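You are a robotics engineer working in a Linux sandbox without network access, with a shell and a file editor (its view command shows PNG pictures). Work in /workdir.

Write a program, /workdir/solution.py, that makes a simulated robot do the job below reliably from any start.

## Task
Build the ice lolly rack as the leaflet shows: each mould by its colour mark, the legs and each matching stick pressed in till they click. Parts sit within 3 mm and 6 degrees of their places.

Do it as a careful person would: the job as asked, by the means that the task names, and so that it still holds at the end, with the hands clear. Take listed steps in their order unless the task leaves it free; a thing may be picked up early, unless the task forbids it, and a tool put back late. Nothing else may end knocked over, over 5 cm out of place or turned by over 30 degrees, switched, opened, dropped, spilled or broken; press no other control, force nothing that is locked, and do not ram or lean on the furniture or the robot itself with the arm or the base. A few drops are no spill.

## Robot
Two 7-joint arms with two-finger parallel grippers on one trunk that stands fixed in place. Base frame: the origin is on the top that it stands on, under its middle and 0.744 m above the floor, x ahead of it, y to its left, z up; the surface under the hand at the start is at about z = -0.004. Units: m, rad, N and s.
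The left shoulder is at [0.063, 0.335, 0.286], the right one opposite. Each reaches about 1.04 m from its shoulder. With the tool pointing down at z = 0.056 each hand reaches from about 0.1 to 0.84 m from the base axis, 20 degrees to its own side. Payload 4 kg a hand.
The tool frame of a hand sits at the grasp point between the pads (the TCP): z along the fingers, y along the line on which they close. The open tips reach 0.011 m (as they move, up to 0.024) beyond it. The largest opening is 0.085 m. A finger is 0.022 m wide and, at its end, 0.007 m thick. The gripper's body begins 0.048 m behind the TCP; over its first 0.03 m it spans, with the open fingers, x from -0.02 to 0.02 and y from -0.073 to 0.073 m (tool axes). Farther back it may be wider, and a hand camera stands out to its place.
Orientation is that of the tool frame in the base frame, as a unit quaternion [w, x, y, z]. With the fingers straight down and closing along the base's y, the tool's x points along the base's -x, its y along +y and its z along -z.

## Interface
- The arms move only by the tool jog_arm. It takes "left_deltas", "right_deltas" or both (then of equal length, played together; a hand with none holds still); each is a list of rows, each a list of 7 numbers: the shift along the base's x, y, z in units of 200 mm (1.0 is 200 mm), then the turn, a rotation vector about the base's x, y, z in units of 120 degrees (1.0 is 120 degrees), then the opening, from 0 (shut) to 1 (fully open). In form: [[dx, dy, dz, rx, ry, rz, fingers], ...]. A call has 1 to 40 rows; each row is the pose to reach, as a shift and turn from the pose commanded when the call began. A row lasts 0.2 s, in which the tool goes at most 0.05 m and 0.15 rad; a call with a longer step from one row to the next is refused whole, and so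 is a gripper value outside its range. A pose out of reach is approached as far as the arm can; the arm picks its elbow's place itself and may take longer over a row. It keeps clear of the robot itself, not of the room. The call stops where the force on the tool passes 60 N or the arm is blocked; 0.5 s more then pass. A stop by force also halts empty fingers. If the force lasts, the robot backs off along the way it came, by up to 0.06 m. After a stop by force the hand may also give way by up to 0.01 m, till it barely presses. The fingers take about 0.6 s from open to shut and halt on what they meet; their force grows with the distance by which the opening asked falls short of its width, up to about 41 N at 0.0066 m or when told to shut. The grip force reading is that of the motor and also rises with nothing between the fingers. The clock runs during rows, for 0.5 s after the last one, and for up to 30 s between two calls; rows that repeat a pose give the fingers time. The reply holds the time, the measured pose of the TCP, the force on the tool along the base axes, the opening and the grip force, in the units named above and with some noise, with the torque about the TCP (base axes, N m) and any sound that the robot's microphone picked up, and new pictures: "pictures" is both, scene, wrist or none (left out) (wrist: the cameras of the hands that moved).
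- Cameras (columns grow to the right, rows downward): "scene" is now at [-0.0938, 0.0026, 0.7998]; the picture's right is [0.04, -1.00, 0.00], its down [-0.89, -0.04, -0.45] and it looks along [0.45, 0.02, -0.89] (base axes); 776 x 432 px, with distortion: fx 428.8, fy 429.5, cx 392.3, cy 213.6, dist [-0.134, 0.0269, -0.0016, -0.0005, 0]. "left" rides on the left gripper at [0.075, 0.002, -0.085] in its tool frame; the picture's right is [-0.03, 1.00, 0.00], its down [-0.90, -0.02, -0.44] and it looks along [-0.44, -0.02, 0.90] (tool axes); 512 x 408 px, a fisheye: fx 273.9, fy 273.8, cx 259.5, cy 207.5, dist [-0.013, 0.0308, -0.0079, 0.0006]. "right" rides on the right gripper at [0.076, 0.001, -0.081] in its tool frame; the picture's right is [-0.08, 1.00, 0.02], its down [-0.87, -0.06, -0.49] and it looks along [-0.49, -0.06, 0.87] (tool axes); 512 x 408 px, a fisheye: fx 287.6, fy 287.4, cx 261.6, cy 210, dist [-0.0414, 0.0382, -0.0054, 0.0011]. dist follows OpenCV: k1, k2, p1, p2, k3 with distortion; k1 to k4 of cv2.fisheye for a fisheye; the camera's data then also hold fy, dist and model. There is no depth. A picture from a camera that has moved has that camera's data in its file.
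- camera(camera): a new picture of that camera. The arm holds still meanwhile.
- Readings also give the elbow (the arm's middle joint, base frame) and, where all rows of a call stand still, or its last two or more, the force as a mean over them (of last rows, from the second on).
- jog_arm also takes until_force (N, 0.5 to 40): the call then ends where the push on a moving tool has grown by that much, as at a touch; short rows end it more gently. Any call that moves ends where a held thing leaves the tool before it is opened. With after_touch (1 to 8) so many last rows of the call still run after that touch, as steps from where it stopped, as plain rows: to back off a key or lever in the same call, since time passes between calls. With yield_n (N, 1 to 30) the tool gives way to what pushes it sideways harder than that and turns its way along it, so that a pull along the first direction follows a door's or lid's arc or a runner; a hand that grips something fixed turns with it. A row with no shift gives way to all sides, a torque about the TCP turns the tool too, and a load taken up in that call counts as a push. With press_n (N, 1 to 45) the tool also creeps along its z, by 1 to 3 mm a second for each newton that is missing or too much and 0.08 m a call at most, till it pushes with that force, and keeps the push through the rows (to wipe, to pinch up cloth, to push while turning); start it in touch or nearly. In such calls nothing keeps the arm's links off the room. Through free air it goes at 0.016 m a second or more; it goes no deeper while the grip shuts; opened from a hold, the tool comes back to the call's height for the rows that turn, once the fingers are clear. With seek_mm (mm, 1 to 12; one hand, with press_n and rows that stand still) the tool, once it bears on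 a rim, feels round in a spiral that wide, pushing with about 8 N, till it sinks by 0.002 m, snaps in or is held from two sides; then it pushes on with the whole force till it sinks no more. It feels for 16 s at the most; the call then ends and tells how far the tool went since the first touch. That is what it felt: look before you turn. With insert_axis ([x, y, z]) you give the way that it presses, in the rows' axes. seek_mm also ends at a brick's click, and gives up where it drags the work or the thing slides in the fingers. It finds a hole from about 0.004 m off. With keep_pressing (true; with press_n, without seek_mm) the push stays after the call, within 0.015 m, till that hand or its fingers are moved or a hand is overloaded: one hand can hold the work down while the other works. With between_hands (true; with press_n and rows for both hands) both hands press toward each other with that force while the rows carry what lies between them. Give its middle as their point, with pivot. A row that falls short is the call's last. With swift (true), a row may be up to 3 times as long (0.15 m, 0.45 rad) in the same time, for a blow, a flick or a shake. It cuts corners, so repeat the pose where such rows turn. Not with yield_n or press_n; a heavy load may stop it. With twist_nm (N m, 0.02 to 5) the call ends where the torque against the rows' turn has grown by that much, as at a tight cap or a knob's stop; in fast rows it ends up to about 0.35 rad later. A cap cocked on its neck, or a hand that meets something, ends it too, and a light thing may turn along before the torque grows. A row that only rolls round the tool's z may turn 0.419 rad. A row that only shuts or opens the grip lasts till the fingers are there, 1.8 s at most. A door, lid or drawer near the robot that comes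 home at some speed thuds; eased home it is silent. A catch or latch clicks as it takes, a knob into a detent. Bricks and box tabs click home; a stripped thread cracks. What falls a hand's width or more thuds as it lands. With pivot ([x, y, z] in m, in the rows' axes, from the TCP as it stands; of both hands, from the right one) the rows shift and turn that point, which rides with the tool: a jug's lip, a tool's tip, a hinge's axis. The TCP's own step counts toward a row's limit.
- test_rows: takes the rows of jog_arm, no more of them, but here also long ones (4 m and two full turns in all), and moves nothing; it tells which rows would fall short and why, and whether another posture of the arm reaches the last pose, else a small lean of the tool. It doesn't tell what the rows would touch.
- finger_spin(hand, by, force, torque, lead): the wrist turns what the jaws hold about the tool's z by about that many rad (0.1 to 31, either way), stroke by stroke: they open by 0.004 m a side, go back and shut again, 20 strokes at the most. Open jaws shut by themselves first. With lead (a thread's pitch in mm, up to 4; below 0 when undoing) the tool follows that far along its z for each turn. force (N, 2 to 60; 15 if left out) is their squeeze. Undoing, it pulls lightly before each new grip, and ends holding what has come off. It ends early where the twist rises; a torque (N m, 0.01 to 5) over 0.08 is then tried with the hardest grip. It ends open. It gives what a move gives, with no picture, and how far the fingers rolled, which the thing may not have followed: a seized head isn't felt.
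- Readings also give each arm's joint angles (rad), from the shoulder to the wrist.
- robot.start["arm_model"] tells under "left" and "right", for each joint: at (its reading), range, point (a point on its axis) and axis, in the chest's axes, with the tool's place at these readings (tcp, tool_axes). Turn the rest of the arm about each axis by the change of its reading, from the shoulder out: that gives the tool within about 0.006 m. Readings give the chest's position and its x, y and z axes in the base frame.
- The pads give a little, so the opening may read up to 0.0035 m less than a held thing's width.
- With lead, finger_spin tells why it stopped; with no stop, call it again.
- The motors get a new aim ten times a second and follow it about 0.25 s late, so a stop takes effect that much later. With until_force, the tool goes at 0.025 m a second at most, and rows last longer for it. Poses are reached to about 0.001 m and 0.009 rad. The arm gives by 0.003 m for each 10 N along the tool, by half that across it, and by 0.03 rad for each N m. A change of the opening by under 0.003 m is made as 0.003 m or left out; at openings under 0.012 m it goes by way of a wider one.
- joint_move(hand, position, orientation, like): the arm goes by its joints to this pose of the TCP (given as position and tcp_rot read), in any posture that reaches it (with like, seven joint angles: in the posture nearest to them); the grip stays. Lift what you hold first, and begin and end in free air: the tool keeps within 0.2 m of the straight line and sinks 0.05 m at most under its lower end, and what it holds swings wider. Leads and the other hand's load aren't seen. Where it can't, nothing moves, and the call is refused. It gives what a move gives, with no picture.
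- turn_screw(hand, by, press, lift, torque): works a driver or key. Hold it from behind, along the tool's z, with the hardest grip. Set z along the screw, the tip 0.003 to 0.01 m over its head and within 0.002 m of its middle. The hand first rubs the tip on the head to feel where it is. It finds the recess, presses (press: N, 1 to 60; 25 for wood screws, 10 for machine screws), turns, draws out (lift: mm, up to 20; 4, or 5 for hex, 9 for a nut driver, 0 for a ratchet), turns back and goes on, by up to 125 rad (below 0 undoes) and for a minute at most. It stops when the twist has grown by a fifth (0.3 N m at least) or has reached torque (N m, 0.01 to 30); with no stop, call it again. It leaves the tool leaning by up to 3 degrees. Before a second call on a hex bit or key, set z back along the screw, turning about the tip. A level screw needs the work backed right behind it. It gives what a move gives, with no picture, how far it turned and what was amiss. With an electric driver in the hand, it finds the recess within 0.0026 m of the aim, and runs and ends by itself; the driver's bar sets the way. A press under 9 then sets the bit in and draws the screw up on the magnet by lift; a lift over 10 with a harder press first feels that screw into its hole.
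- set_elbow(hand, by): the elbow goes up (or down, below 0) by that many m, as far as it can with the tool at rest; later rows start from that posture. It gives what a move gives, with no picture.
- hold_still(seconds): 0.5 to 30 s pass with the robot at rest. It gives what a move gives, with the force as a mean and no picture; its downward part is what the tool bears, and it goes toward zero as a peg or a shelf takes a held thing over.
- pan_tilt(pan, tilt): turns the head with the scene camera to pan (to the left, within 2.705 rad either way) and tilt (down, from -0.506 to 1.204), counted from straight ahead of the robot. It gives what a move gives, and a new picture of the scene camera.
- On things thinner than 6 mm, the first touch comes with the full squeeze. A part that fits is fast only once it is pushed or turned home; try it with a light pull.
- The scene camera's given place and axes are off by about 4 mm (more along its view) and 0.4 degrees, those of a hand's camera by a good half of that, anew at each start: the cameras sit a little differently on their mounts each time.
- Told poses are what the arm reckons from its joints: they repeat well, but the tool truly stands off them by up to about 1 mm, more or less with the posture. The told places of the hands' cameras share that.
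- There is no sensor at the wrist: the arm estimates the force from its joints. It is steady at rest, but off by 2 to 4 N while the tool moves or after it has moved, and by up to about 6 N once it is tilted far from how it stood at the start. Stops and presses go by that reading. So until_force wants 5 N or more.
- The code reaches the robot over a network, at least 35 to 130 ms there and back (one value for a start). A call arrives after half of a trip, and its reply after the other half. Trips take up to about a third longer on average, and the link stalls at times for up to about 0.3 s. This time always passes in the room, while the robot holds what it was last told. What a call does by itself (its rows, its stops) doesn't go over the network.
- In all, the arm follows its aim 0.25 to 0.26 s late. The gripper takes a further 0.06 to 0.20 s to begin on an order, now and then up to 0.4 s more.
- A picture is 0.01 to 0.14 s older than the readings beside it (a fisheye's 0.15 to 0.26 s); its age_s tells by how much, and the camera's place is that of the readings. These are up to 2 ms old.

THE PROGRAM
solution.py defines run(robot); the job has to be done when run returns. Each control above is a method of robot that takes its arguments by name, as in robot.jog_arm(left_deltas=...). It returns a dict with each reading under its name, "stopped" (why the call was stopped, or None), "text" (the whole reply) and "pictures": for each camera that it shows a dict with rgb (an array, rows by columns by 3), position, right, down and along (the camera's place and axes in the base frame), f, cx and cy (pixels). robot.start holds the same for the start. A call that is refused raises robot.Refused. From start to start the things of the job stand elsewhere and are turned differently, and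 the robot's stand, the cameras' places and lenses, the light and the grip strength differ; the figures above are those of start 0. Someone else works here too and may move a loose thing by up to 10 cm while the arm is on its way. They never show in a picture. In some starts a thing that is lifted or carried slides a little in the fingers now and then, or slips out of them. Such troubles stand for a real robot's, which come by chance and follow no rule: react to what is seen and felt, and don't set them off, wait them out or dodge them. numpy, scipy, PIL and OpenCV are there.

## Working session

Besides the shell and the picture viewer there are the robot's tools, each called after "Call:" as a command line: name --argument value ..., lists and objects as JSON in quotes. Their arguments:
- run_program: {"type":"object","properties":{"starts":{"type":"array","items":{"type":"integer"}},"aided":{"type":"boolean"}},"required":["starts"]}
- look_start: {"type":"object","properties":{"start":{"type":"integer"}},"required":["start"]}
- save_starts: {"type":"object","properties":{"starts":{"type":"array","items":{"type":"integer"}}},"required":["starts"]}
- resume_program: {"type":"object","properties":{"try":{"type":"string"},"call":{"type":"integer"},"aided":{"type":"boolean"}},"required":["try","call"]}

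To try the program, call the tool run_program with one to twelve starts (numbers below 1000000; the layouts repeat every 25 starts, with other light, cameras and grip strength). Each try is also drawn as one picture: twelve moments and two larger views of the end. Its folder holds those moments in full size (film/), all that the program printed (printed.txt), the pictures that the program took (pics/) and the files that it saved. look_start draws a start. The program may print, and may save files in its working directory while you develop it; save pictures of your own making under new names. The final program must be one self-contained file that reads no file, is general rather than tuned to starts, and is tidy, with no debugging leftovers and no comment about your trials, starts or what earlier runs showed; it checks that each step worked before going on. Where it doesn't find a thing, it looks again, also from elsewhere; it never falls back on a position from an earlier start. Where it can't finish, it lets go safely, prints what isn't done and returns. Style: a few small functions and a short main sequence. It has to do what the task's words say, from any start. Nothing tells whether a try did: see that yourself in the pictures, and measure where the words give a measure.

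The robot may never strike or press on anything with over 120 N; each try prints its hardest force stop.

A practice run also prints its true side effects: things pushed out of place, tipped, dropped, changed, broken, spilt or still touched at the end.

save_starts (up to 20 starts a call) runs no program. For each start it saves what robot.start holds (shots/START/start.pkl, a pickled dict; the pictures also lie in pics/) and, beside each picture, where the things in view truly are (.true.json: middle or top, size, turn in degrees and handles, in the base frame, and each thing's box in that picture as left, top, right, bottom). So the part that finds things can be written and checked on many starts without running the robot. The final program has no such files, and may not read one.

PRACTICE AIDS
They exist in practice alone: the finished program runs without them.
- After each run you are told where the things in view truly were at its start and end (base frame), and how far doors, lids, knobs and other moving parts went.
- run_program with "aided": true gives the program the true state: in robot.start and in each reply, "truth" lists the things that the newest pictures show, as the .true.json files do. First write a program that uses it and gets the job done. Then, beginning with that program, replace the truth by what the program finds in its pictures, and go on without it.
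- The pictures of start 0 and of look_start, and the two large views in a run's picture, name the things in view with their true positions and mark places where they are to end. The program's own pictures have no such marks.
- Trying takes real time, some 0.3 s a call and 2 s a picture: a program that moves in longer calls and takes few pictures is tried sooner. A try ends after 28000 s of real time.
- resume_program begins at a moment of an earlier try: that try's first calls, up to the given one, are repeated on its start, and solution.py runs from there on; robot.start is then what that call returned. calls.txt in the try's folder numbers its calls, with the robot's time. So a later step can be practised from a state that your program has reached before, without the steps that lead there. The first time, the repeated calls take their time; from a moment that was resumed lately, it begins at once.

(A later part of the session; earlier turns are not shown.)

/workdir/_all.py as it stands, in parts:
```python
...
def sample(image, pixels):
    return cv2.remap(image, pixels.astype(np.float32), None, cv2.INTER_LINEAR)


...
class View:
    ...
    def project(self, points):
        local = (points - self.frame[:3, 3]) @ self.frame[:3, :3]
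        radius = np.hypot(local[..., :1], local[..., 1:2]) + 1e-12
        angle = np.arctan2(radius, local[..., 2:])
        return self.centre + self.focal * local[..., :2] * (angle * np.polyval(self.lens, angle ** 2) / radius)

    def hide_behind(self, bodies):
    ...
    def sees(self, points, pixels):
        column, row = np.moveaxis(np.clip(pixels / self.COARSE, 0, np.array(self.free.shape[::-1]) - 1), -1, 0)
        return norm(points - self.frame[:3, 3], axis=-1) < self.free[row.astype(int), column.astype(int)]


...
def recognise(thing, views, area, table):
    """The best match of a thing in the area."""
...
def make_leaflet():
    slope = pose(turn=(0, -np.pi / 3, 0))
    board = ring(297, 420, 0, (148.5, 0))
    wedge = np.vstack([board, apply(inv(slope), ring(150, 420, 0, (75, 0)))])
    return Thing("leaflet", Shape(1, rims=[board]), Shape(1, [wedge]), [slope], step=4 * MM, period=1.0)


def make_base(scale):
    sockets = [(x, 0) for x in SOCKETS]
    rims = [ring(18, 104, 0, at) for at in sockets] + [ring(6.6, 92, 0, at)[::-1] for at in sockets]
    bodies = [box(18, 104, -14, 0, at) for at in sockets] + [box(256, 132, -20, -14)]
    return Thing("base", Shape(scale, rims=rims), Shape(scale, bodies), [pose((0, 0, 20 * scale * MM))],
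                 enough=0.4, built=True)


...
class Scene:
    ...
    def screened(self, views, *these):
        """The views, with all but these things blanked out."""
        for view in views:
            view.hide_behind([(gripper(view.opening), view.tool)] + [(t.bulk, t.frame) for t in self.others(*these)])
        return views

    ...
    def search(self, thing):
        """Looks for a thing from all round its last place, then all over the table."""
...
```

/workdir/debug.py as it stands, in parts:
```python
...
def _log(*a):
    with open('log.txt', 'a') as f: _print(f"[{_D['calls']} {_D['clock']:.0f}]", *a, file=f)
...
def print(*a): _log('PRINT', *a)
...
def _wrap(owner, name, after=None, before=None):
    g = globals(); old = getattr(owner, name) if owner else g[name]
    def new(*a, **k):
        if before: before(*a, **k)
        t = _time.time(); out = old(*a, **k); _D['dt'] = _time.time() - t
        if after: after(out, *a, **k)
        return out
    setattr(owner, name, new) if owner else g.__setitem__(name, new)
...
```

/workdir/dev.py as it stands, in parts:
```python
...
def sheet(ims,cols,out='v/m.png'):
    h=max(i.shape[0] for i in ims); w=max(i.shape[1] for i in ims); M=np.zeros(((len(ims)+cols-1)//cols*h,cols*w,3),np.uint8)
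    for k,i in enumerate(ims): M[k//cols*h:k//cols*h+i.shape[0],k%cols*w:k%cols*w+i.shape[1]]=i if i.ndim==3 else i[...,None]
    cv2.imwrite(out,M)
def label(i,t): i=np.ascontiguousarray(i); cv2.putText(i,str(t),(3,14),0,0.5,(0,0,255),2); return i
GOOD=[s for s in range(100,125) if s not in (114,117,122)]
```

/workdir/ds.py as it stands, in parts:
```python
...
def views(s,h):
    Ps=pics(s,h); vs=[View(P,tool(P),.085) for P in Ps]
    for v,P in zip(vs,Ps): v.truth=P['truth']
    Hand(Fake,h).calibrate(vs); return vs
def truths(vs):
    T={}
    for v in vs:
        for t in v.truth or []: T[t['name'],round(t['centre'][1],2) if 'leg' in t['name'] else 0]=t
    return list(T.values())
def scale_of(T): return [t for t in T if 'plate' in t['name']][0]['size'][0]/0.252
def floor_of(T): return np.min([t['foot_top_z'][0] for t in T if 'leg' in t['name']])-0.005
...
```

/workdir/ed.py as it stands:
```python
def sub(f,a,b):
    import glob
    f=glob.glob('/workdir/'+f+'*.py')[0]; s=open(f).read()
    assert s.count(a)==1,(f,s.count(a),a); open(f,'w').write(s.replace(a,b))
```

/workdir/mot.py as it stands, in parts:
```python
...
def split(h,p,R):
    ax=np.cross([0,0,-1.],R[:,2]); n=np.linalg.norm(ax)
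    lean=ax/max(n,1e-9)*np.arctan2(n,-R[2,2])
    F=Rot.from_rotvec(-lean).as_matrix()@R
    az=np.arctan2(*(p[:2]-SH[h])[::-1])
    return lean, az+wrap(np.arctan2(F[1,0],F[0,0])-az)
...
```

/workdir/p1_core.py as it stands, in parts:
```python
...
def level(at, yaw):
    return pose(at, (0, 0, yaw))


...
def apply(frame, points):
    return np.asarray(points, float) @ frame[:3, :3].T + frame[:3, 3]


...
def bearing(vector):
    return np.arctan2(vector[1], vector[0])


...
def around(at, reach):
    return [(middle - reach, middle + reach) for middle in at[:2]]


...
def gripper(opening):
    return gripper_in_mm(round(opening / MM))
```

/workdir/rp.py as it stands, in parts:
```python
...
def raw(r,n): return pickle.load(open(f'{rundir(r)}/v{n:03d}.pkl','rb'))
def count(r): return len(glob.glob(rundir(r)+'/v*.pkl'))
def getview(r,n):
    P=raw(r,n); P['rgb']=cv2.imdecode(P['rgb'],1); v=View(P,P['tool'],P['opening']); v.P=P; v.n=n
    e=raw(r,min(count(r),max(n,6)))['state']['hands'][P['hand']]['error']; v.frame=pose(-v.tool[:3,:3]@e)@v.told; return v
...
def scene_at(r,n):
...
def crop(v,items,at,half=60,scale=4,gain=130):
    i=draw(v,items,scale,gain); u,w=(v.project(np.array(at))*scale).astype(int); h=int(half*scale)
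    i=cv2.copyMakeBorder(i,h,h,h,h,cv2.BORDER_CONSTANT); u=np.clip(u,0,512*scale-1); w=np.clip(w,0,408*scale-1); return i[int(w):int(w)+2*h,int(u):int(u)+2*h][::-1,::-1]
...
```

View /workdir/runs/018_start100/film.png

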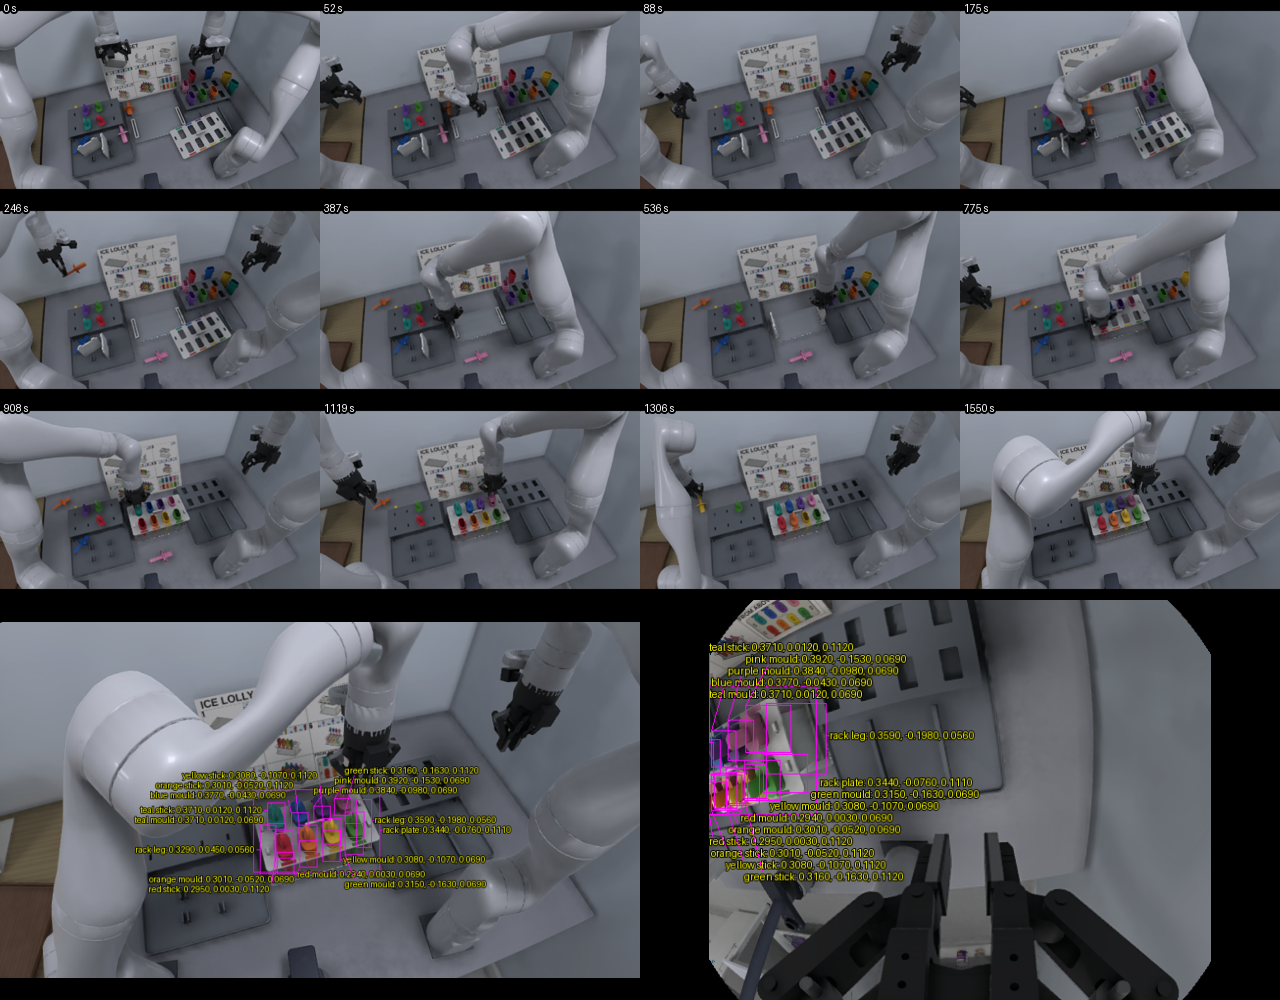

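```bash
cd /workdir && python - <<'E'
from ed import sub
sub('debug',"_wrap(None, 'best_grip', lambda g, sc, part, *a: _log('  grip', part.name, g.hand.name","_wrap(None, 'best_grip', lambda g, sc, part, *a: _log('  grip', part.name, 'NONE') if g is None else _log('  grip', part.name, g.hand.name")
E
cat > lg.sh <<'E'
# lg.sh run from to : log lines between call numbers
awk -v a=$2 -v b=$3 '{n=substr($1,2)+0; if(n>=a&&n<=b)print}' /workdir/runs/$1*/log.txt | grep -v "${4:-zzzz}" | cut -c1-${5:-200}
E
sh lg.sh 018_start101 60 140 ' view '
```

```text
[62 163]   fit inspect pink stick sup 0.56 seen 107 moved [-2.5  0.1 -0.1] [-0.  -0.   0.5] 
[62 163]   grip pink stick right (283.9,313.6,30.3 yaw -9.9 tilt 180.0) w 20.5 cost 2.62 crowd 0.00 carry at [-0. -6. 30.] 0.2s
[66 170]    right {'until_force': 8} pos [0.2839, 0.3134, 0.0305] F [0.8, -2.3, 0.0] open 0.03 heard None None
[67 172]   grasped pink stick 0.0156 expected 0.0205
[68 173]    right {'until_force': 10} pos [0.2819, 0.3138, 0.0406] F [0.2, -2.0, 0.5] open 0.0097 heard None None
[70 177] LAY_DOWN right
[72 183]    right {'until_force': 8} pos [0.1692, 0.0599, 0.0254] F [0.5, -1.1, 0.4] open 0.0097 heard None None
[84 211]   recognise pink stick sup 0.28 seen 133 (186.3,79.6,7.9 yaw -38.3 tilt 77.9)  0.3s
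[85 213] BUILD_IN leg
[85 213]   grip leg left (256.7,490.0,89.5 yaw -1.3 tilt 180.0) w 5.6 cost 0.17 crowd 0.00 seat at [  0.  -0. -21.] 0.0s
[87 218]   fit inspect leg sup 0.21 seen 76 moved [-0.8 -1.4  0.1] [ 0.   0.  -3.5] err [-4.1 63.6  3. ] dyaw -7.7 truetilt 0 age 0
[96 237]   recognise leg sup 0.73 seen 47 (260.3,425.6,84.9 yaw -86.6 tilt 0.0) err [0.3 0.6 0.9] dyaw 0.4 truetilt 0 age 0 0.2s
[96 237]   grip leg left (260.3,425.6,87.5 yaw 93.4 tilt 180.0) w 5.6 cost 0.23 crowd 2.80 seat at [  0.   0. -21.] 0.2s
[100 247]    left {'until_force': 8} pos [0.2604, 0.4257, 0.0872] F [1.6, 0.5, -1.0] open 0.016 heard None None
[101 248]   grasped leg 0.0055 expected 0.0056
[103 252] LINE_UP left
[105 256]   fit line_up leg sup 0.27 seen 27 moved [-0.5 -0.3 -0. ] [-0.  0. -0.] err [-0.1 -0.3  0.9] dyaw 0.2 truetilt 0 age 0
[105 256]   fit line_up base sup 0.75 seen 156 moved [-0.6 -0.2  0. ] [0.  0.  0.7] 
[107 258]    left {'until_force': 8} pos [0.297, 0.2008, 0.1013] F [1.1, -0.2, 1.7] open 0.0055 heard None TOUCH
[108 265]    left {'press_n': 10, 'seek_mm': 5} pos [0.2984, 0.2026, 0.0883] F [0.8, -0.4, 0.9] open 0.0055 heard snap it sank and bears again, or is held from two sides
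[109 267]    left {'press_n': 1} pos [0.2984, 0.2026, 0.0883] F [1.1, -0.1, 0.6] open 0.0055 heard None None
[112 272] CLEAR_SITE
[112 272]   grip blue mould right (383.0,-103.1,108.3 yaw 0.7 tilt 179.9) w 24.2 cost 0.10 crowd 0.02 seat at [ -0.  -0. -13.] 0.0s
[112 272]   grip pink stick left (207.8,106.7,19.5 yaw -128.4 tilt 180.0) w 13.1 cost 0.76 crowd 0.00 pass at [ -0.  -5. -36.] 0.1s
[112 272] BUILD_IN leg
[112 272]   grip leg left (254.6,421.4,86.8 yaw 92.3 tilt 170.3) w 5.6 cost 0.42 crowd 0.00 seat at [ -0.   0. -20.] 0.0s
[114 277]   fit inspect leg sup 0.10 seen 76 moved [-4.3 -2.6  0.1] [ 0.   0.  -5.1] err [ -12.5 -131.4   34.8] dyaw 0.2 truetilt 81 age 0
[124 299]   recognise leg sup 0.26 seen 74 (365.0,545.9,70.8 yaw -3.6 tilt 0.0) err [102.   -0.1  22.9] dyaw -0.6 truetilt 81 age 0 0.3s
[135 321]    set_elbow left [0.2659, 0.3221, 0.6529] -> [0.256, 0.345, 0.6581] [0.2 0.1 0. ] None
[139 327]    set_elbow left [0.226, 0.3609, 0.671] -> [0.2078, 0.3818, 0.676] [0.  0.3 0. ] None
```

```bash
cd /workdir && sh lg.sh 018_start100 130 185 ' view '
```

```text
[130 313]   grasped plate 0.0065 expected 0.0064
[132 316] BUILD_IN leg
[132 316]   grip leg right (250.5,256.4,99.2 yaw 115.9 tilt 180.0) w 6.4 cost 0.79 crowd 0.00 seat at [ -0.   0. -21.] 0.1s
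[137 331]   fit inspect leg sup 0.74 seen 94 moved [-2.4  2.7 -0.2] [ 0.   0.  -0.6] err [-1.9  2.1  2.3] dyaw -0.7 truetilt 0 age 0
[137 331]   grip leg right (248.1,259.1,99.0 yaw 115.3 tilt 180.0) w 6.4 cost 0.80 crowd 0.00 seat at [ -0.   0. -21.] 0.0s
[138 332]    set_elbow right [0.2349, -0.0571, 0.554] -> [0.1969, -0.0509, 0.5688] [-0.2  0.3  0.3] None
[142 339]    right {'until_force': 8} pos [0.248, 0.2589, 0.0989] F [-0.1, -0.1, 0.2] open 0.0167 heard None None
[143 340]   grasped leg 0.0065 expected 0.0064
[145 343] LINE_UP right
[148 350]   fit line_up leg sup 0.43 seen 37 moved [ 0.5  0.1 -0.3] [-0.   0.1 -0. ] err [ 3.3 -0.1  1.3] dyaw 0.1 truetilt 0 age 0
[148 350]   fit line_up base sup 0.74 seen 196 moved [-2.2  1.8  0. ] [0. 0. 0.] 
[150 352]    right {'until_force': 8} pos [0.3275, 0.0477, 0.1149] F [-1.1, 0.5, 0.7] open 0.0065 heard None TOUCH
[151 364]    right {'press_n': 10, 'seek_mm': 5} pos [0.3187, 0.0509, 0.1148] F [-2.4, -0.6, 6.5] open 0.0065 heard None None
[152 367]    right {'press_n': 1} pos [0.3185, 0.0516, 0.1148] F [-1.2, 0.1, 0.4] open 0.0065 heard None None
[152 367] PRINT the leg did not go home; trying again
[153 369] BUILD_IN leg
[153 369] LINE_UP right
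[155 371]   fit line_up leg sup 0.38 seen 37 moved [ 0.9  0.1 -0.4] [-0.   0.1  0. ] err [3.3 0.6 1.4] dyaw 0.1 truetilt 0 age 0
[155 371]   fit line_up base sup 0.69 seen 212 moved [0.6 0.3 0. ] [ 0.   0.  -0.2] 
[157 373]    right {'until_force': 8} pos [0.3284, 0.0479, 0.115] F [-2.0, 0.6, 1.5] open 0.0065 heard None TOUCH
[158 387]    right {'press_n': 10, 'seek_mm': 5} pos [0.3178, 0.0507, 0.1146] F [-2.2, -1.3, 6.5] open 0.0065 heard None None
[159 390]    right {'press_n': 1} pos [0.317, 0.0513, 0.1145] F [-2.1, 1.0, -0.1] open 0.0065 heard None None
[159 390] PRINT the leg did not go home; trying again
[160 392] BUILD_IN leg
[160 392] LINE_UP right
[162 394]   fit line_up leg sup 0.45 seen 37 moved [ 0.9  0.1 -0.1] [-0.  0.  0.] err [4.2 0.4 0.8] dyaw -0.1 truetilt 0 age 0
[162 394]   fit line_up base sup 0.69 seen 213 moved [-0.7 -0.2  0. ] [0.  0.  0.3] 
[164 396]    right {'until_force': 8} pos [0.3269, 0.0474, 0.1146] F [-1.6, 0.4, 1.2] open 0.0065 heard None TOUCH
[165 408]    right {'press_n': 10, 'seek_mm': 5} pos [0.3153, 0.0461, 0.114] F [-0.5, -0.6, 6.3] open 0.0065 heard None None
[166 411]    right {'press_n': 1} pos [0.3129, 0.0468, 0.1141] F [-1.1, -0.5, 1.6] open 0.0065 heard None None
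[166 411] PRINT the leg did not go home; trying again
[167 413] BUILD_IN leg
[167 413] LINE_UP right
[169 415]   fit line_up leg sup 0.35 seen 38 moved [0.4 0.  0.1] [-0.  0. -0.] err [3.2 0.6 0.8] dyaw -0.1 truetilt 0 age 0
[169 415]   fit line_up base sup 0.69 seen 214 moved [0.7 0.4 0. ] [ 0.   0.  -0.3] 
[171 417]    right {'until_force': 8} pos [0.3282, 0.0477, 0.1144] F [-2.3, -0.3, 1.3] open 0.0065 heard None TOUCH
[172 432]    right {'press_n': 10, 'seek_mm': 5} pos [0.3202, 0.0532, 0.1138] F [-2.6, 0.2, 5.9] open 0.0065 heard None None
[173 435]    right {'press_n': 1} pos [0.3201, 0.053, 0.1138] F [-2.7, 0.7, 0.5] open 0.0065 heard None None
[173 435] PRINT the leg did not go home; trying again
[174 437] BUILD_IN leg
[174 437] LINE_UP right
[176 439]   fit line_up leg sup 0.37 seen 39 moved [0.4 0.  0.2] [ 0. -0. -0.] err [3.5 0.4 0.6] dyaw 0.5 truetilt 0 age 0
[176 439]   fit line_up base sup 0.70 seen 212 moved [-0.6 -0.   0. ] [0.  0.  0.4] 
[178 441]    right {'until_force': 8} pos [0.3272, 0.0478, 0.1139] F [-1.9, -0.4, 0.5] open 0.0065 heard None TOUCH
[179 455]    right {'press_n': 10, 'seek_mm': 5} pos [0.3319, 0.0448, 0.0985] F [-1.3, -0.1, 0.9] open 0.0065 heard snap it sank and bears again, or is held from two sides
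[180 457]    right {'press_n': 1} pos [0.3319, 0.0448, 0.0985] F [-1.6, -0.4, 0.8] open 0.0065 heard None None
[183 461] CLEAR_SITE
[183 461]   grip purple mould right (413.6,-263.6,119.6 yaw 4.3 tilt 180.0) w 27.8 cost 0.06 crowd 0.00 seat at [ -0.  -0. -15.] 0.0s
[183 461]   grip pink mould right (496.2,-253.3,118.5 yaw -6.1 tilt 179.9) w 27.8 cost 0.07 crowd 0.00 seat at [ -0.   0. -15.] 0.0s
[183 461]   grip pink stick right (154.4,-8.2,41.5 yaw 103.4 tilt 180.0) w 15.0 cost 2.05 crowd 0.00 carry at [  0.  -9. -38.] 0.1s
[183 461]   grip pink stick right (154.4,-8.2,41.5 yaw 103.4 tilt 180.0) w 15.0 cost 2.05 crowd 0.00 carry at [  0.  -9. -38.] 0.1s
[183 461]   grip pink stick right (154.4,-8.2,41.5 yaw 103.4 tilt 180.0) w 15.0 cost 2.05 crowd 0.00 carry at [  0.  -9. -38.] 0.1s
[185 467]   fit inspect pink stick sup 0.66 seen 133 moved [-0.6 -0.3 -0.1] [0.3 0.1 0.5] 
[185 467]   grip pink stick right (153.5,-8.7,41.6 yaw 103.9 tilt 180.0) w 15.0 cost 2.05 crowd 0.00 carry at [  0.  -9. -38.] 0.1s
```

```bash
cd /workdir && cat > mv.py <<'E'
# mv.py RUN : when did things truly move (aided runs)
from rp import *
for r in sys.argv[1:]:
  last={}
  print('==',r)
  for n in range(1,count(r)+1):
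    P=raw(r,n); held=[P['state']['things'][H['part']][0] for H in P['state']['hands'].values() if H['part'] is not None]
    legs=[t for t in P['truth'] or [] if 'leg' in t['name']]
    for t in P['truth'] or []:
        k=t['name']
        if 'leg' in k:
            if len(legs)<2: continue
            k+=str(legs.index(t))
        c=np.array(t['centre'])
        h=any(x in k for x in held)
        if k in last and norm(c-last[k][1])>0.0035 and not h and not last[k][2]: print('  view',last[k][0],'->',n,'call',P['call'],k,((c-last[k][1])*1e3).round(),'tilt',t.get('tilt'))
        last[k]=(n,c,h)
E
python mv.py 018_start101 018_start100 018_start104; python rp.py 018_start101 1.2 2 18 22 leg "pink stick"
```

```text
== 018_start101
  view 18 -> 19 call 78 rack leg0 [  7.  57. -36.] tilt 81
  view 18 -> 19 call 78 rack leg1 [3. 9. 0.] tilt 0
  view 18 -> 19 call 78 red stick [1. 4. 0.] tilt 0
  view 18 -> 19 call 78 orange stick [2. 6. 0.] tilt 0
  view 18 -> 19 call 78 yellow stick [1. 5. 0.] tilt 106
  view 18 -> 19 call 78 green stick [4. 6. 0.] tilt 0
  view 18 -> 19 call 78 teal stick [3. 4. 0.] tilt 0
== 018_start100
  view 22 -> 23 call 108 orange stick [ 94. 387.   5.] tilt 106
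  view 83 -> 84 call 645 yellow stick [104. 111.  -6.] tilt 106
  view 87 -> 88 call 687 yellow stick [-6.  1.  0.] tilt 106
== 018_start104
  view 18 -> 19 call 76 pink mould [-172.  494.   -5.] tilt 0
  view 79 -> 80 call 458 yellow stick [-2.  4.  0.] tilt 0
  view 81 -> 82 call 481 pink mould [ 2. -3.  0.] tilt 0
```

View /workdir/v/m.png

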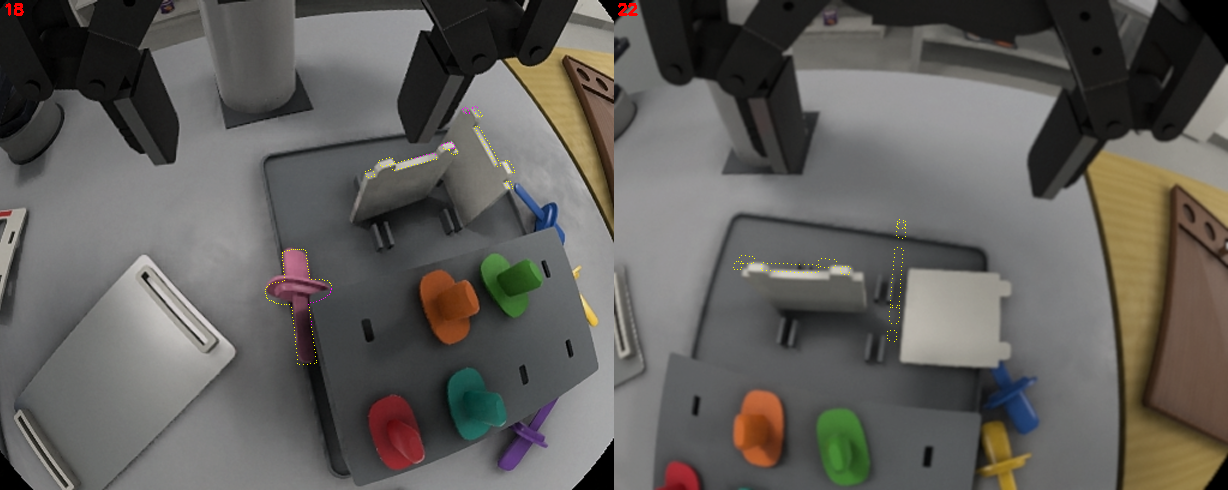

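```bash
cd /workdir
cat ds.py; cat > t19.py <<'E'
import re,glob,sys,numpy as np
np.set_printoptions(suppress=True,precision=1)
for d in sorted(glob.glob(f'/workdir/runs/{sys.argv[1]}*')):
    R={}
    for l in open(d+'/log.txt'):
        m=re.search(r'view \d+ (\w+) .*yaw (\S+)',l)
        if m: h,yaw=m[1],np.radians(float(m[2]))
        if 'calib' in l: print('   ',l.strip())
        m=re.search(r'fit (\w+) .*?(leg|plate|mould|stick) sup (\S+) .*err \[(.*?)\].*truetilt (\S+) age 0',l)
        if m and float(m[3])>.25:
            e=np.array(m[4].split(),float)
            if abs(e).max()<8: R.setdefault((h,m[1],m[2]),[]).append([e[0]*np.cos(yaw)+e[1]*np.sin(yaw),-e[0]*np.sin(yaw)+e[1]*np.cos(yaw),e[2]])
    print(d[-12:])
    for k,v in sorted(R.items()):
        if len(v)>1: print('  ',*k,len(v),np.mean(v,0),np.std(v,0))
E
python t19.py 018
```

```text
from dev import *
def pics(s,h): return [load(f) for f in sorted(glob.glob(f'/workdir/runs/00[678]_start{s}/p0*_{h}.pkl'))]
class Fake: start=pickle.load(open('/workdir/shots/0/start.pkl','rb'))
def views(s,h):
    Ps=pics(s,h); vs=[View(P,tool(P),.085) for P in Ps]
    for v,P in zip(vs,Ps): v.truth=P['truth']
    Hand(Fake,h).calibrate(vs); return vs
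def truths(vs):
    T={}
    for v in vs:
        for t in v.truth or []: T[t['name'],round(t['centre'][1],2) if 'leg' in t['name'] else 0]=t
    return list(T.values())
def scale_of(T): return [t for t in T if 'plate' in t['name']][0]['size'][0]/0.252
def floor_of(T): return np.min([t['foot_top_z'][0] for t in T if 'leg' in t['name']])-0.005
def yaw_of(F): return bearing(F[:,0])
    [11 23] calib left [-2.053  -4.3884  3.3921]
    [16 33] calib right [ 2.2444 -1.8497  2.2184]
018_start100
   left inspect stick 7 [-0.6  0.8  0.9] [0.7 0.3 1.3]
   left line_up mould 4 [-0.8  1.1  0.8] [0.3 0.2 0. ]
   left line_up stick 3 [-0.8  0.2  0.6] [0.6 0.2 0.6]
   right inspect leg 2 [0.4 0.5 1.9] [2.3 0.3 0.4]
   right inspect mould 8 [-0.3  0.9  2. ] [0.4 0.3 0.5]
   right inspect stick 2 [-0.2  1.2 -0.1] [0.2 0.2 0.6]
   right line_up leg 6 [ 2.8 -0.   1. ] [1.6 0.3 0.3]
   right line_up mould 12 [-0.4  0.6  1.5] [0.8 0.3 0.6]
   right line_up plate 8 [-1.3  1.2 -0.6] [0.3 0.4 0. ]
   right line_up stick 2 [-0.9  0.3  0.3] [0.1 0.2 0.5]
   right sits_well mould 8 [-1.   0.7  0.8] [0.4 0.3 0. ]
   right sits_well plate 8 [-1.2  1.  -0.6] [0.3 0.2 0. ]
    [8 21] calib left [ 1.4931 -1.9017 -0.0201]
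    [13 30] calib right [ 4.0661 -1.1702  2.5996]
018_start101
    [5 11] calib left [ 1.3691 -1.4672 -1.8362]
    [12 27] calib right [ 3.7209  0.5527 -3.7789]
018_start102
   left inspect leg 2 [-1.  -0.2  0.9] [0.2 0.3 0.4]
   left inspect stick 5 [ 0.1 -0.   0.6] [0.3 0.7 0.6]
   left line_up leg 2 [ 0.  -0.6  1.7] [0.3 0.2 0.3]
   left line_up mould 5 [-1.  -0.6  0.1] [0.2 0.2 0. ]
   left line_up stick 4 [-1.  -0.6 -0.1] [0.3 0.3 0.6]
   right inspect mould 8 [-1.1  0.4  0.7] [0.5 0.4 1.2]
   right line_up mould 11 [-1.3  0.1  0.2] [0.5 0.3 0.9]
   right line_up plate 9 [-1.4  0.2 -1.3] [0.4 0.3 0.5]
   right sits_well mould 8 [-1.3  0.1  0.1] [0.2 0.3 0. ]
   right sits_well plate 8 [-1.4  0.3 -1.5] [0.3 0.4 0. ]
    [7 18] calib left [ 2.9042 -2.4891  1.6088]
    [12 27] calib right [-4.649  -0.449   6.4322]
018_start103
   left inspect leg 2 [-0.8  0.9  0.2] [0.  0.1 0. ]
   left inspect stick 5 [-1.   0.3  0.4] [0.4 0.3 1. ]
   left line_up mould 5 [-1.2  0.5 -0.2] [0.1 0.3 0. ]
   left line_up stick 4 [-1.7  0.  -0. ] [0.4 0.3 0.7]
   right inspect mould 8 [-0.6  0.7  2. ] [0.4 0.4 0.8]
   right line_up mould 11 [-0.8  0.4 -0.3] [1.6 0.6 1.4]
   right line_up plate 9 [-2.3  0.7 -1.1] [0.3 0.3 0.2]
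   right sits_well mould 8 [-1.7  0.7 -0.2] [0.1 0.2 0. ]
   right sits_well plate 8 [-2.4  0.7 -1. ] [0.2 0.3 0. ]
    [5 12] calib left [ 0.7822 -1.1921 -3.2365]
    [11 26] calib right [ 4.9188  0.9244 -2.1078]
018_start104
   left inspect leg 2 [-0.8  1.2  1. ] [0.5 0.2 0.3]
   left inspect mould 2 [-1.5  0.9  1. ] [1.3 0.2 2.8]
   left line_up leg 2 [-0.9 -0.4  1. ] [0.2 0.  0.1]
   left line_up mould 8 [-1.   0.6 -0.1] [0.8 0.4 0.8]
   left line_up stick 4 [-1.7  0.1 -1. ] [0.7 0.1 1.4]
   right inspect mould 7 [-0.1 -0.2  2. ] [0.4 0.6 1. ]
   right line_up mould 8 [-0.4  0.2  0.6] [0.7 0.5 0.9]
   right line_up plate 8 [-0.6 -0.2 -0.7] [0.3 0.4 0.3]
   right sits_well mould 7 [-0.8  0.4 -0.4] [0.3 0.4 0. ]
   right sits_well plate 7 [-0.7 -0.2 -0.8] [0.3 0.4 0. ]
    [8 14] calib left [0.4732 0.5264 0.1205]
    [15 30] calib right [5.1031 1.3762 2.4791]
018_start105
```

```bash
cd /workdir && sh lg.sh 018_start100 132 150 | grep view; grep 'recognise leg' runs/018_start10*/log.txt | cut -c1-190 | head -14; python - <<'E'
from rp import *
r='018_start100'; ims=[]
for n in (27,28):
    v=getview(r,n); sc=scene_at(r,n); leg=sc.legs[0]; sc.screened([v],leg)
    ims+=[crop(v,[],leg.frame[:3,3],110,2.5),crop(v,[(leg.look,leg.frame)],leg.frame[:3,3],110,2.5)]
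sheet(ims,2)
E
```

```text
[137 331]   view 27 right (250.4,256.1,211.5 yaw 115.8 tilt 179.8)
[148 350]   view 28 right (329.8,45.0,144.3 yaw 7.1 tilt 179.7)
runs/018_start100/log.txt:[58 116]   recognise leg sup 0.68 seen 94 (250.5,256.4,96.6 yaw -64.1 tilt 0.0) err [ 0.5 -0.6  2.5] dyaw -0.1 truetilt 0 age 0 3.0s
runs/018_start100/log.txt:[58 116]   recognise leg sup 0.66 seen 94 (244.9,187.5,95.7 yaw 6.7 tilt 0.0) err [ 0.9 -0.5  1.6] dyaw 0.7 truetilt 0 age 0 3.2s
runs/018_start101/log.txt:[57 121]   recognise leg sup 0.74 seen 76 (256.7,490.0,86.9 yaw -1.3 tilt 0.0) err [0.7 1.  2.9] dyaw 0.7 truetilt 0 age 0 2.7s
runs/018_start101/log.txt:[57 121]   recognise leg sup 0.60 seen 76 (254.7,417.2,82.7 yaw -87.7 tilt 0.0) err [-2.3  1.2 -1.3] dyaw -1.7 truetilt 0 age 0 2.8s
runs/018_start101/log.txt:[96 237]   recognise leg sup 0.73 seen 47 (260.3,425.6,84.9 yaw -86.6 tilt 0.0) err [0.3 0.6 0.9] dyaw 0.4 truetilt 0 age 0 0.2s
runs/018_start101/log.txt:[124 299]   recognise leg sup 0.26 seen 74 (365.0,545.9,70.8 yaw -3.6 tilt 0.0) err [102.   -0.1  22.9] dyaw -0.6 truetilt 81 age 0 0.3s
runs/018_start101/log.txt:[158 363]   recognise leg sup 0.44 seen 76 (227.1,-203.4,82.8 yaw -0.2 tilt 0.0) err [ -70.9 -405.4   -2.1] dyaw -32.2 truetilt 0 age 0 2.2s
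runs/018_start101/log.txt:[192 430]   recognise leg sup 0.29 seen 76 (476.7,403.6,80.3 yaw 86.2 tilt 0.0) err [ 213.7 -142.4   32.3] dyaw -0.8 truetilt 81 age 0 2.4s
runs/018_start101/log.txt:[227 499]   recognise leg sup 0.32 seen 76 (478.3,403.1,83.5 yaw 86.4 tilt 0.0) err [ 215.3 -142.9   35.6] dyaw -0.6 truetilt 81 age 0 2.4s
runs/018_start101/log.txt:[263 568]   recognise leg sup 0.30 seen 76 (206.3,-8.8,77.8 yaw -12.8 tilt 0.0) err [ -91.7 -210.8   -7.2] dyaw -44.8 truetilt 0 age 0 2.3s
runs/018_start101/log.txt:[299 637]   recognise leg sup 0.31 seen 76 (546.6,-37.5,83.0 yaw -92.7 tilt 0.0) err [ 248.6 -239.5   -1.9] dyaw -34.7 truetilt 0 age 0 2.2s
runs/018_start101/log.txt:[335 705]   recognise leg sup 0.30 seen 68 (534.7,93.9,77.3 yaw -88.5 tilt 0.0) err [ 236.7 -108.1   -7.6] dyaw -30.5 truetilt 0 age 0 2.2s
runs/018_start102/log.txt:[55 116]   recognise leg sup 0.69 seen 76 (298.8,194.2,78.6 yaw 1.1 tilt 0.0) err [0.8 0.2 0.6] dyaw 0.1 truetilt 0 age 0 1.8s
runs/018_start102/log.txt:[55 116]   recognise leg sup 0.63 seen 76 (309.5,124.8,79.4 yaw -88.0 tilt 0.0) err [0.5 0.8 1.4] dyaw -0.0 truetilt 0 age 0 2.2s
```

View /workdir/v/m.png

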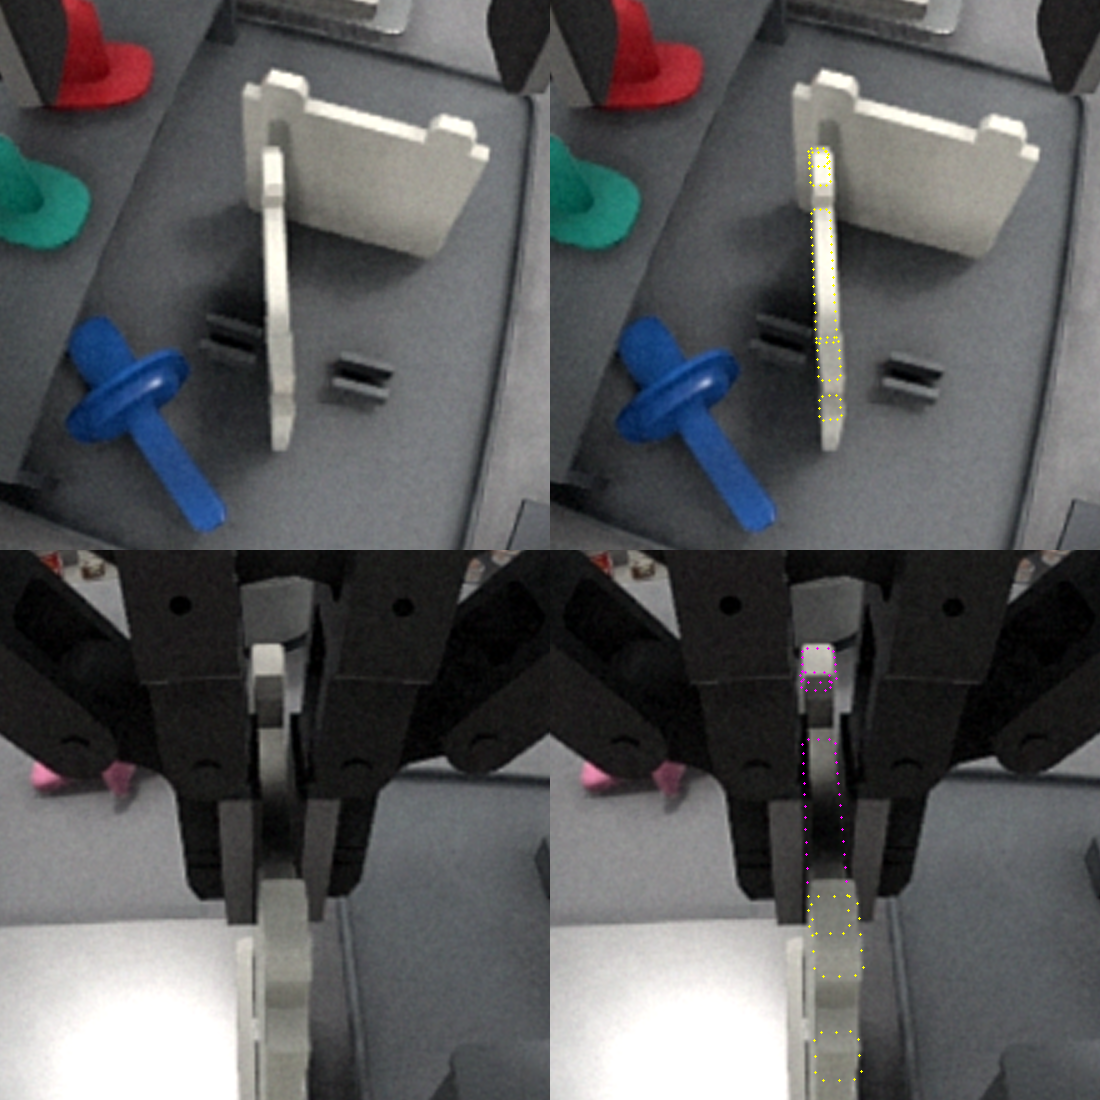

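```bash
cd /workdir && cat > t20.py <<'E'
from ds import *
ims=[]
for s in GOOD[:21]:
    vs=views(s,'left')+views(s,'right'); T=truths(vs); z=floor_of(T)
    for v in vs: v.hide_behind([(gripper(.085),v.tool)])
    b=recognise(make_base(scale_of(T)),vs,((0.15,.55),(-.45,.45)),z).frame
    L=make_leaflet(); m=recognise(L,vs,around(b[:3,3]+(.2,0,0),.15),z); F=level(m.frame[:3,3],bearing(m.frame[:,0]))
    print(s,'leaflet sup %.2f yaw %.1f'%(m.support,np.degrees(bearing(F[:,0]))),'base in leaflet',apply(inv(F),b[:3,3]).round(3))
    xs=np.arange(.3,-.45,-.004); ys=np.arange(.75,-.75,-.004)
    pts=apply(F,np.stack(np.broadcast_arrays(xs[:,None],ys,0),-1)); tot=0; cnt=1e-3
    for v in vs:
        px=v.project(pts); w=(v.sees(pts,px)/norm(pts-v.frame[:3,3],axis=-1)**4)[...,None]; tot=tot+w*sample(v.rgb,px); cnt=cnt+w
    im=np.clip(tot/cnt*170,0,255).astype(np.uint8)[...,::-1].copy()
    im[int((.3-.2)/.004),::6]=(0,0,255); im[::6,int((.75+.58)/.004)]=(0,0,255)
    ims.append(label(im,s))
sheet(ims,3)
E
python t20.py
```

```text
100 leaflet sup 0.62 yaw 6.6 base in leaflet [-0.192 -0.001  0.018]
101 leaflet sup 0.72 yaw 1.5 base in leaflet [-0.164 -0.017  0.012]
102 leaflet sup 0.69 yaw -0.2 base in leaflet [-0.179  0.009  0.014]
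103 leaflet sup 0.69 yaw -4.2 base in leaflet [-0.178  0.006  0.013]
104 leaflet sup 0.84 yaw -3.5 base in leaflet [-0.194  0.001  0.014]
105 leaflet sup 0.73 yaw -3.3 base in leaflet [-0.193 -0.     0.015]
106 leaflet sup 0.87 yaw 3.0 base in leaflet [-0.194 -0.001  0.015]
107 leaflet sup 0.84 yaw 4.4 base in leaflet [-0.193 -0.001  0.012]
108 leaflet sup 0.89 yaw 1.2 base in leaflet [-0.193  0.     0.015]
109 leaflet sup 0.66 yaw 4.6 base in leaflet [-0.194 -0.001  0.017]
110 leaflet sup 0.79 yaw 2.3 base in leaflet [-0.196 -0.005  0.011]
111 leaflet sup 0.84 yaw -3.6 base in leaflet [-0.194 -0.     0.012]
112 leaflet sup 0.85 yaw 1.3 base in leaflet [-0.194  0.001  0.013]
113 leaflet sup 0.73 yaw -5.6 base in leaflet [-0.195  0.001  0.015]
115 leaflet sup 0.70 yaw 3.5 base in leaflet [-0.193 -0.001  0.015]
116 leaflet sup 0.78 yaw -4.0 base in leaflet [-0.185 -0.009  0.014]
118 leaflet sup 0.91 yaw 6.3 base in leaflet [-0.18  -0.013  0.013]
119 leaflet sup 0.73 yaw -2.3 base in leaflet [-0.193 -0.001  0.015]
120 leaflet sup 0.89 yaw -6.0 base in leaflet [-0.194  0.001  0.013]
121 leaflet sup 0.92 yaw 6.0 base in leaflet [-0.169 -0.005  0.013]
123 leaflet sup 0.88 yaw 2.4 base in leaflet [-0.194 -0.     0.013]
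```

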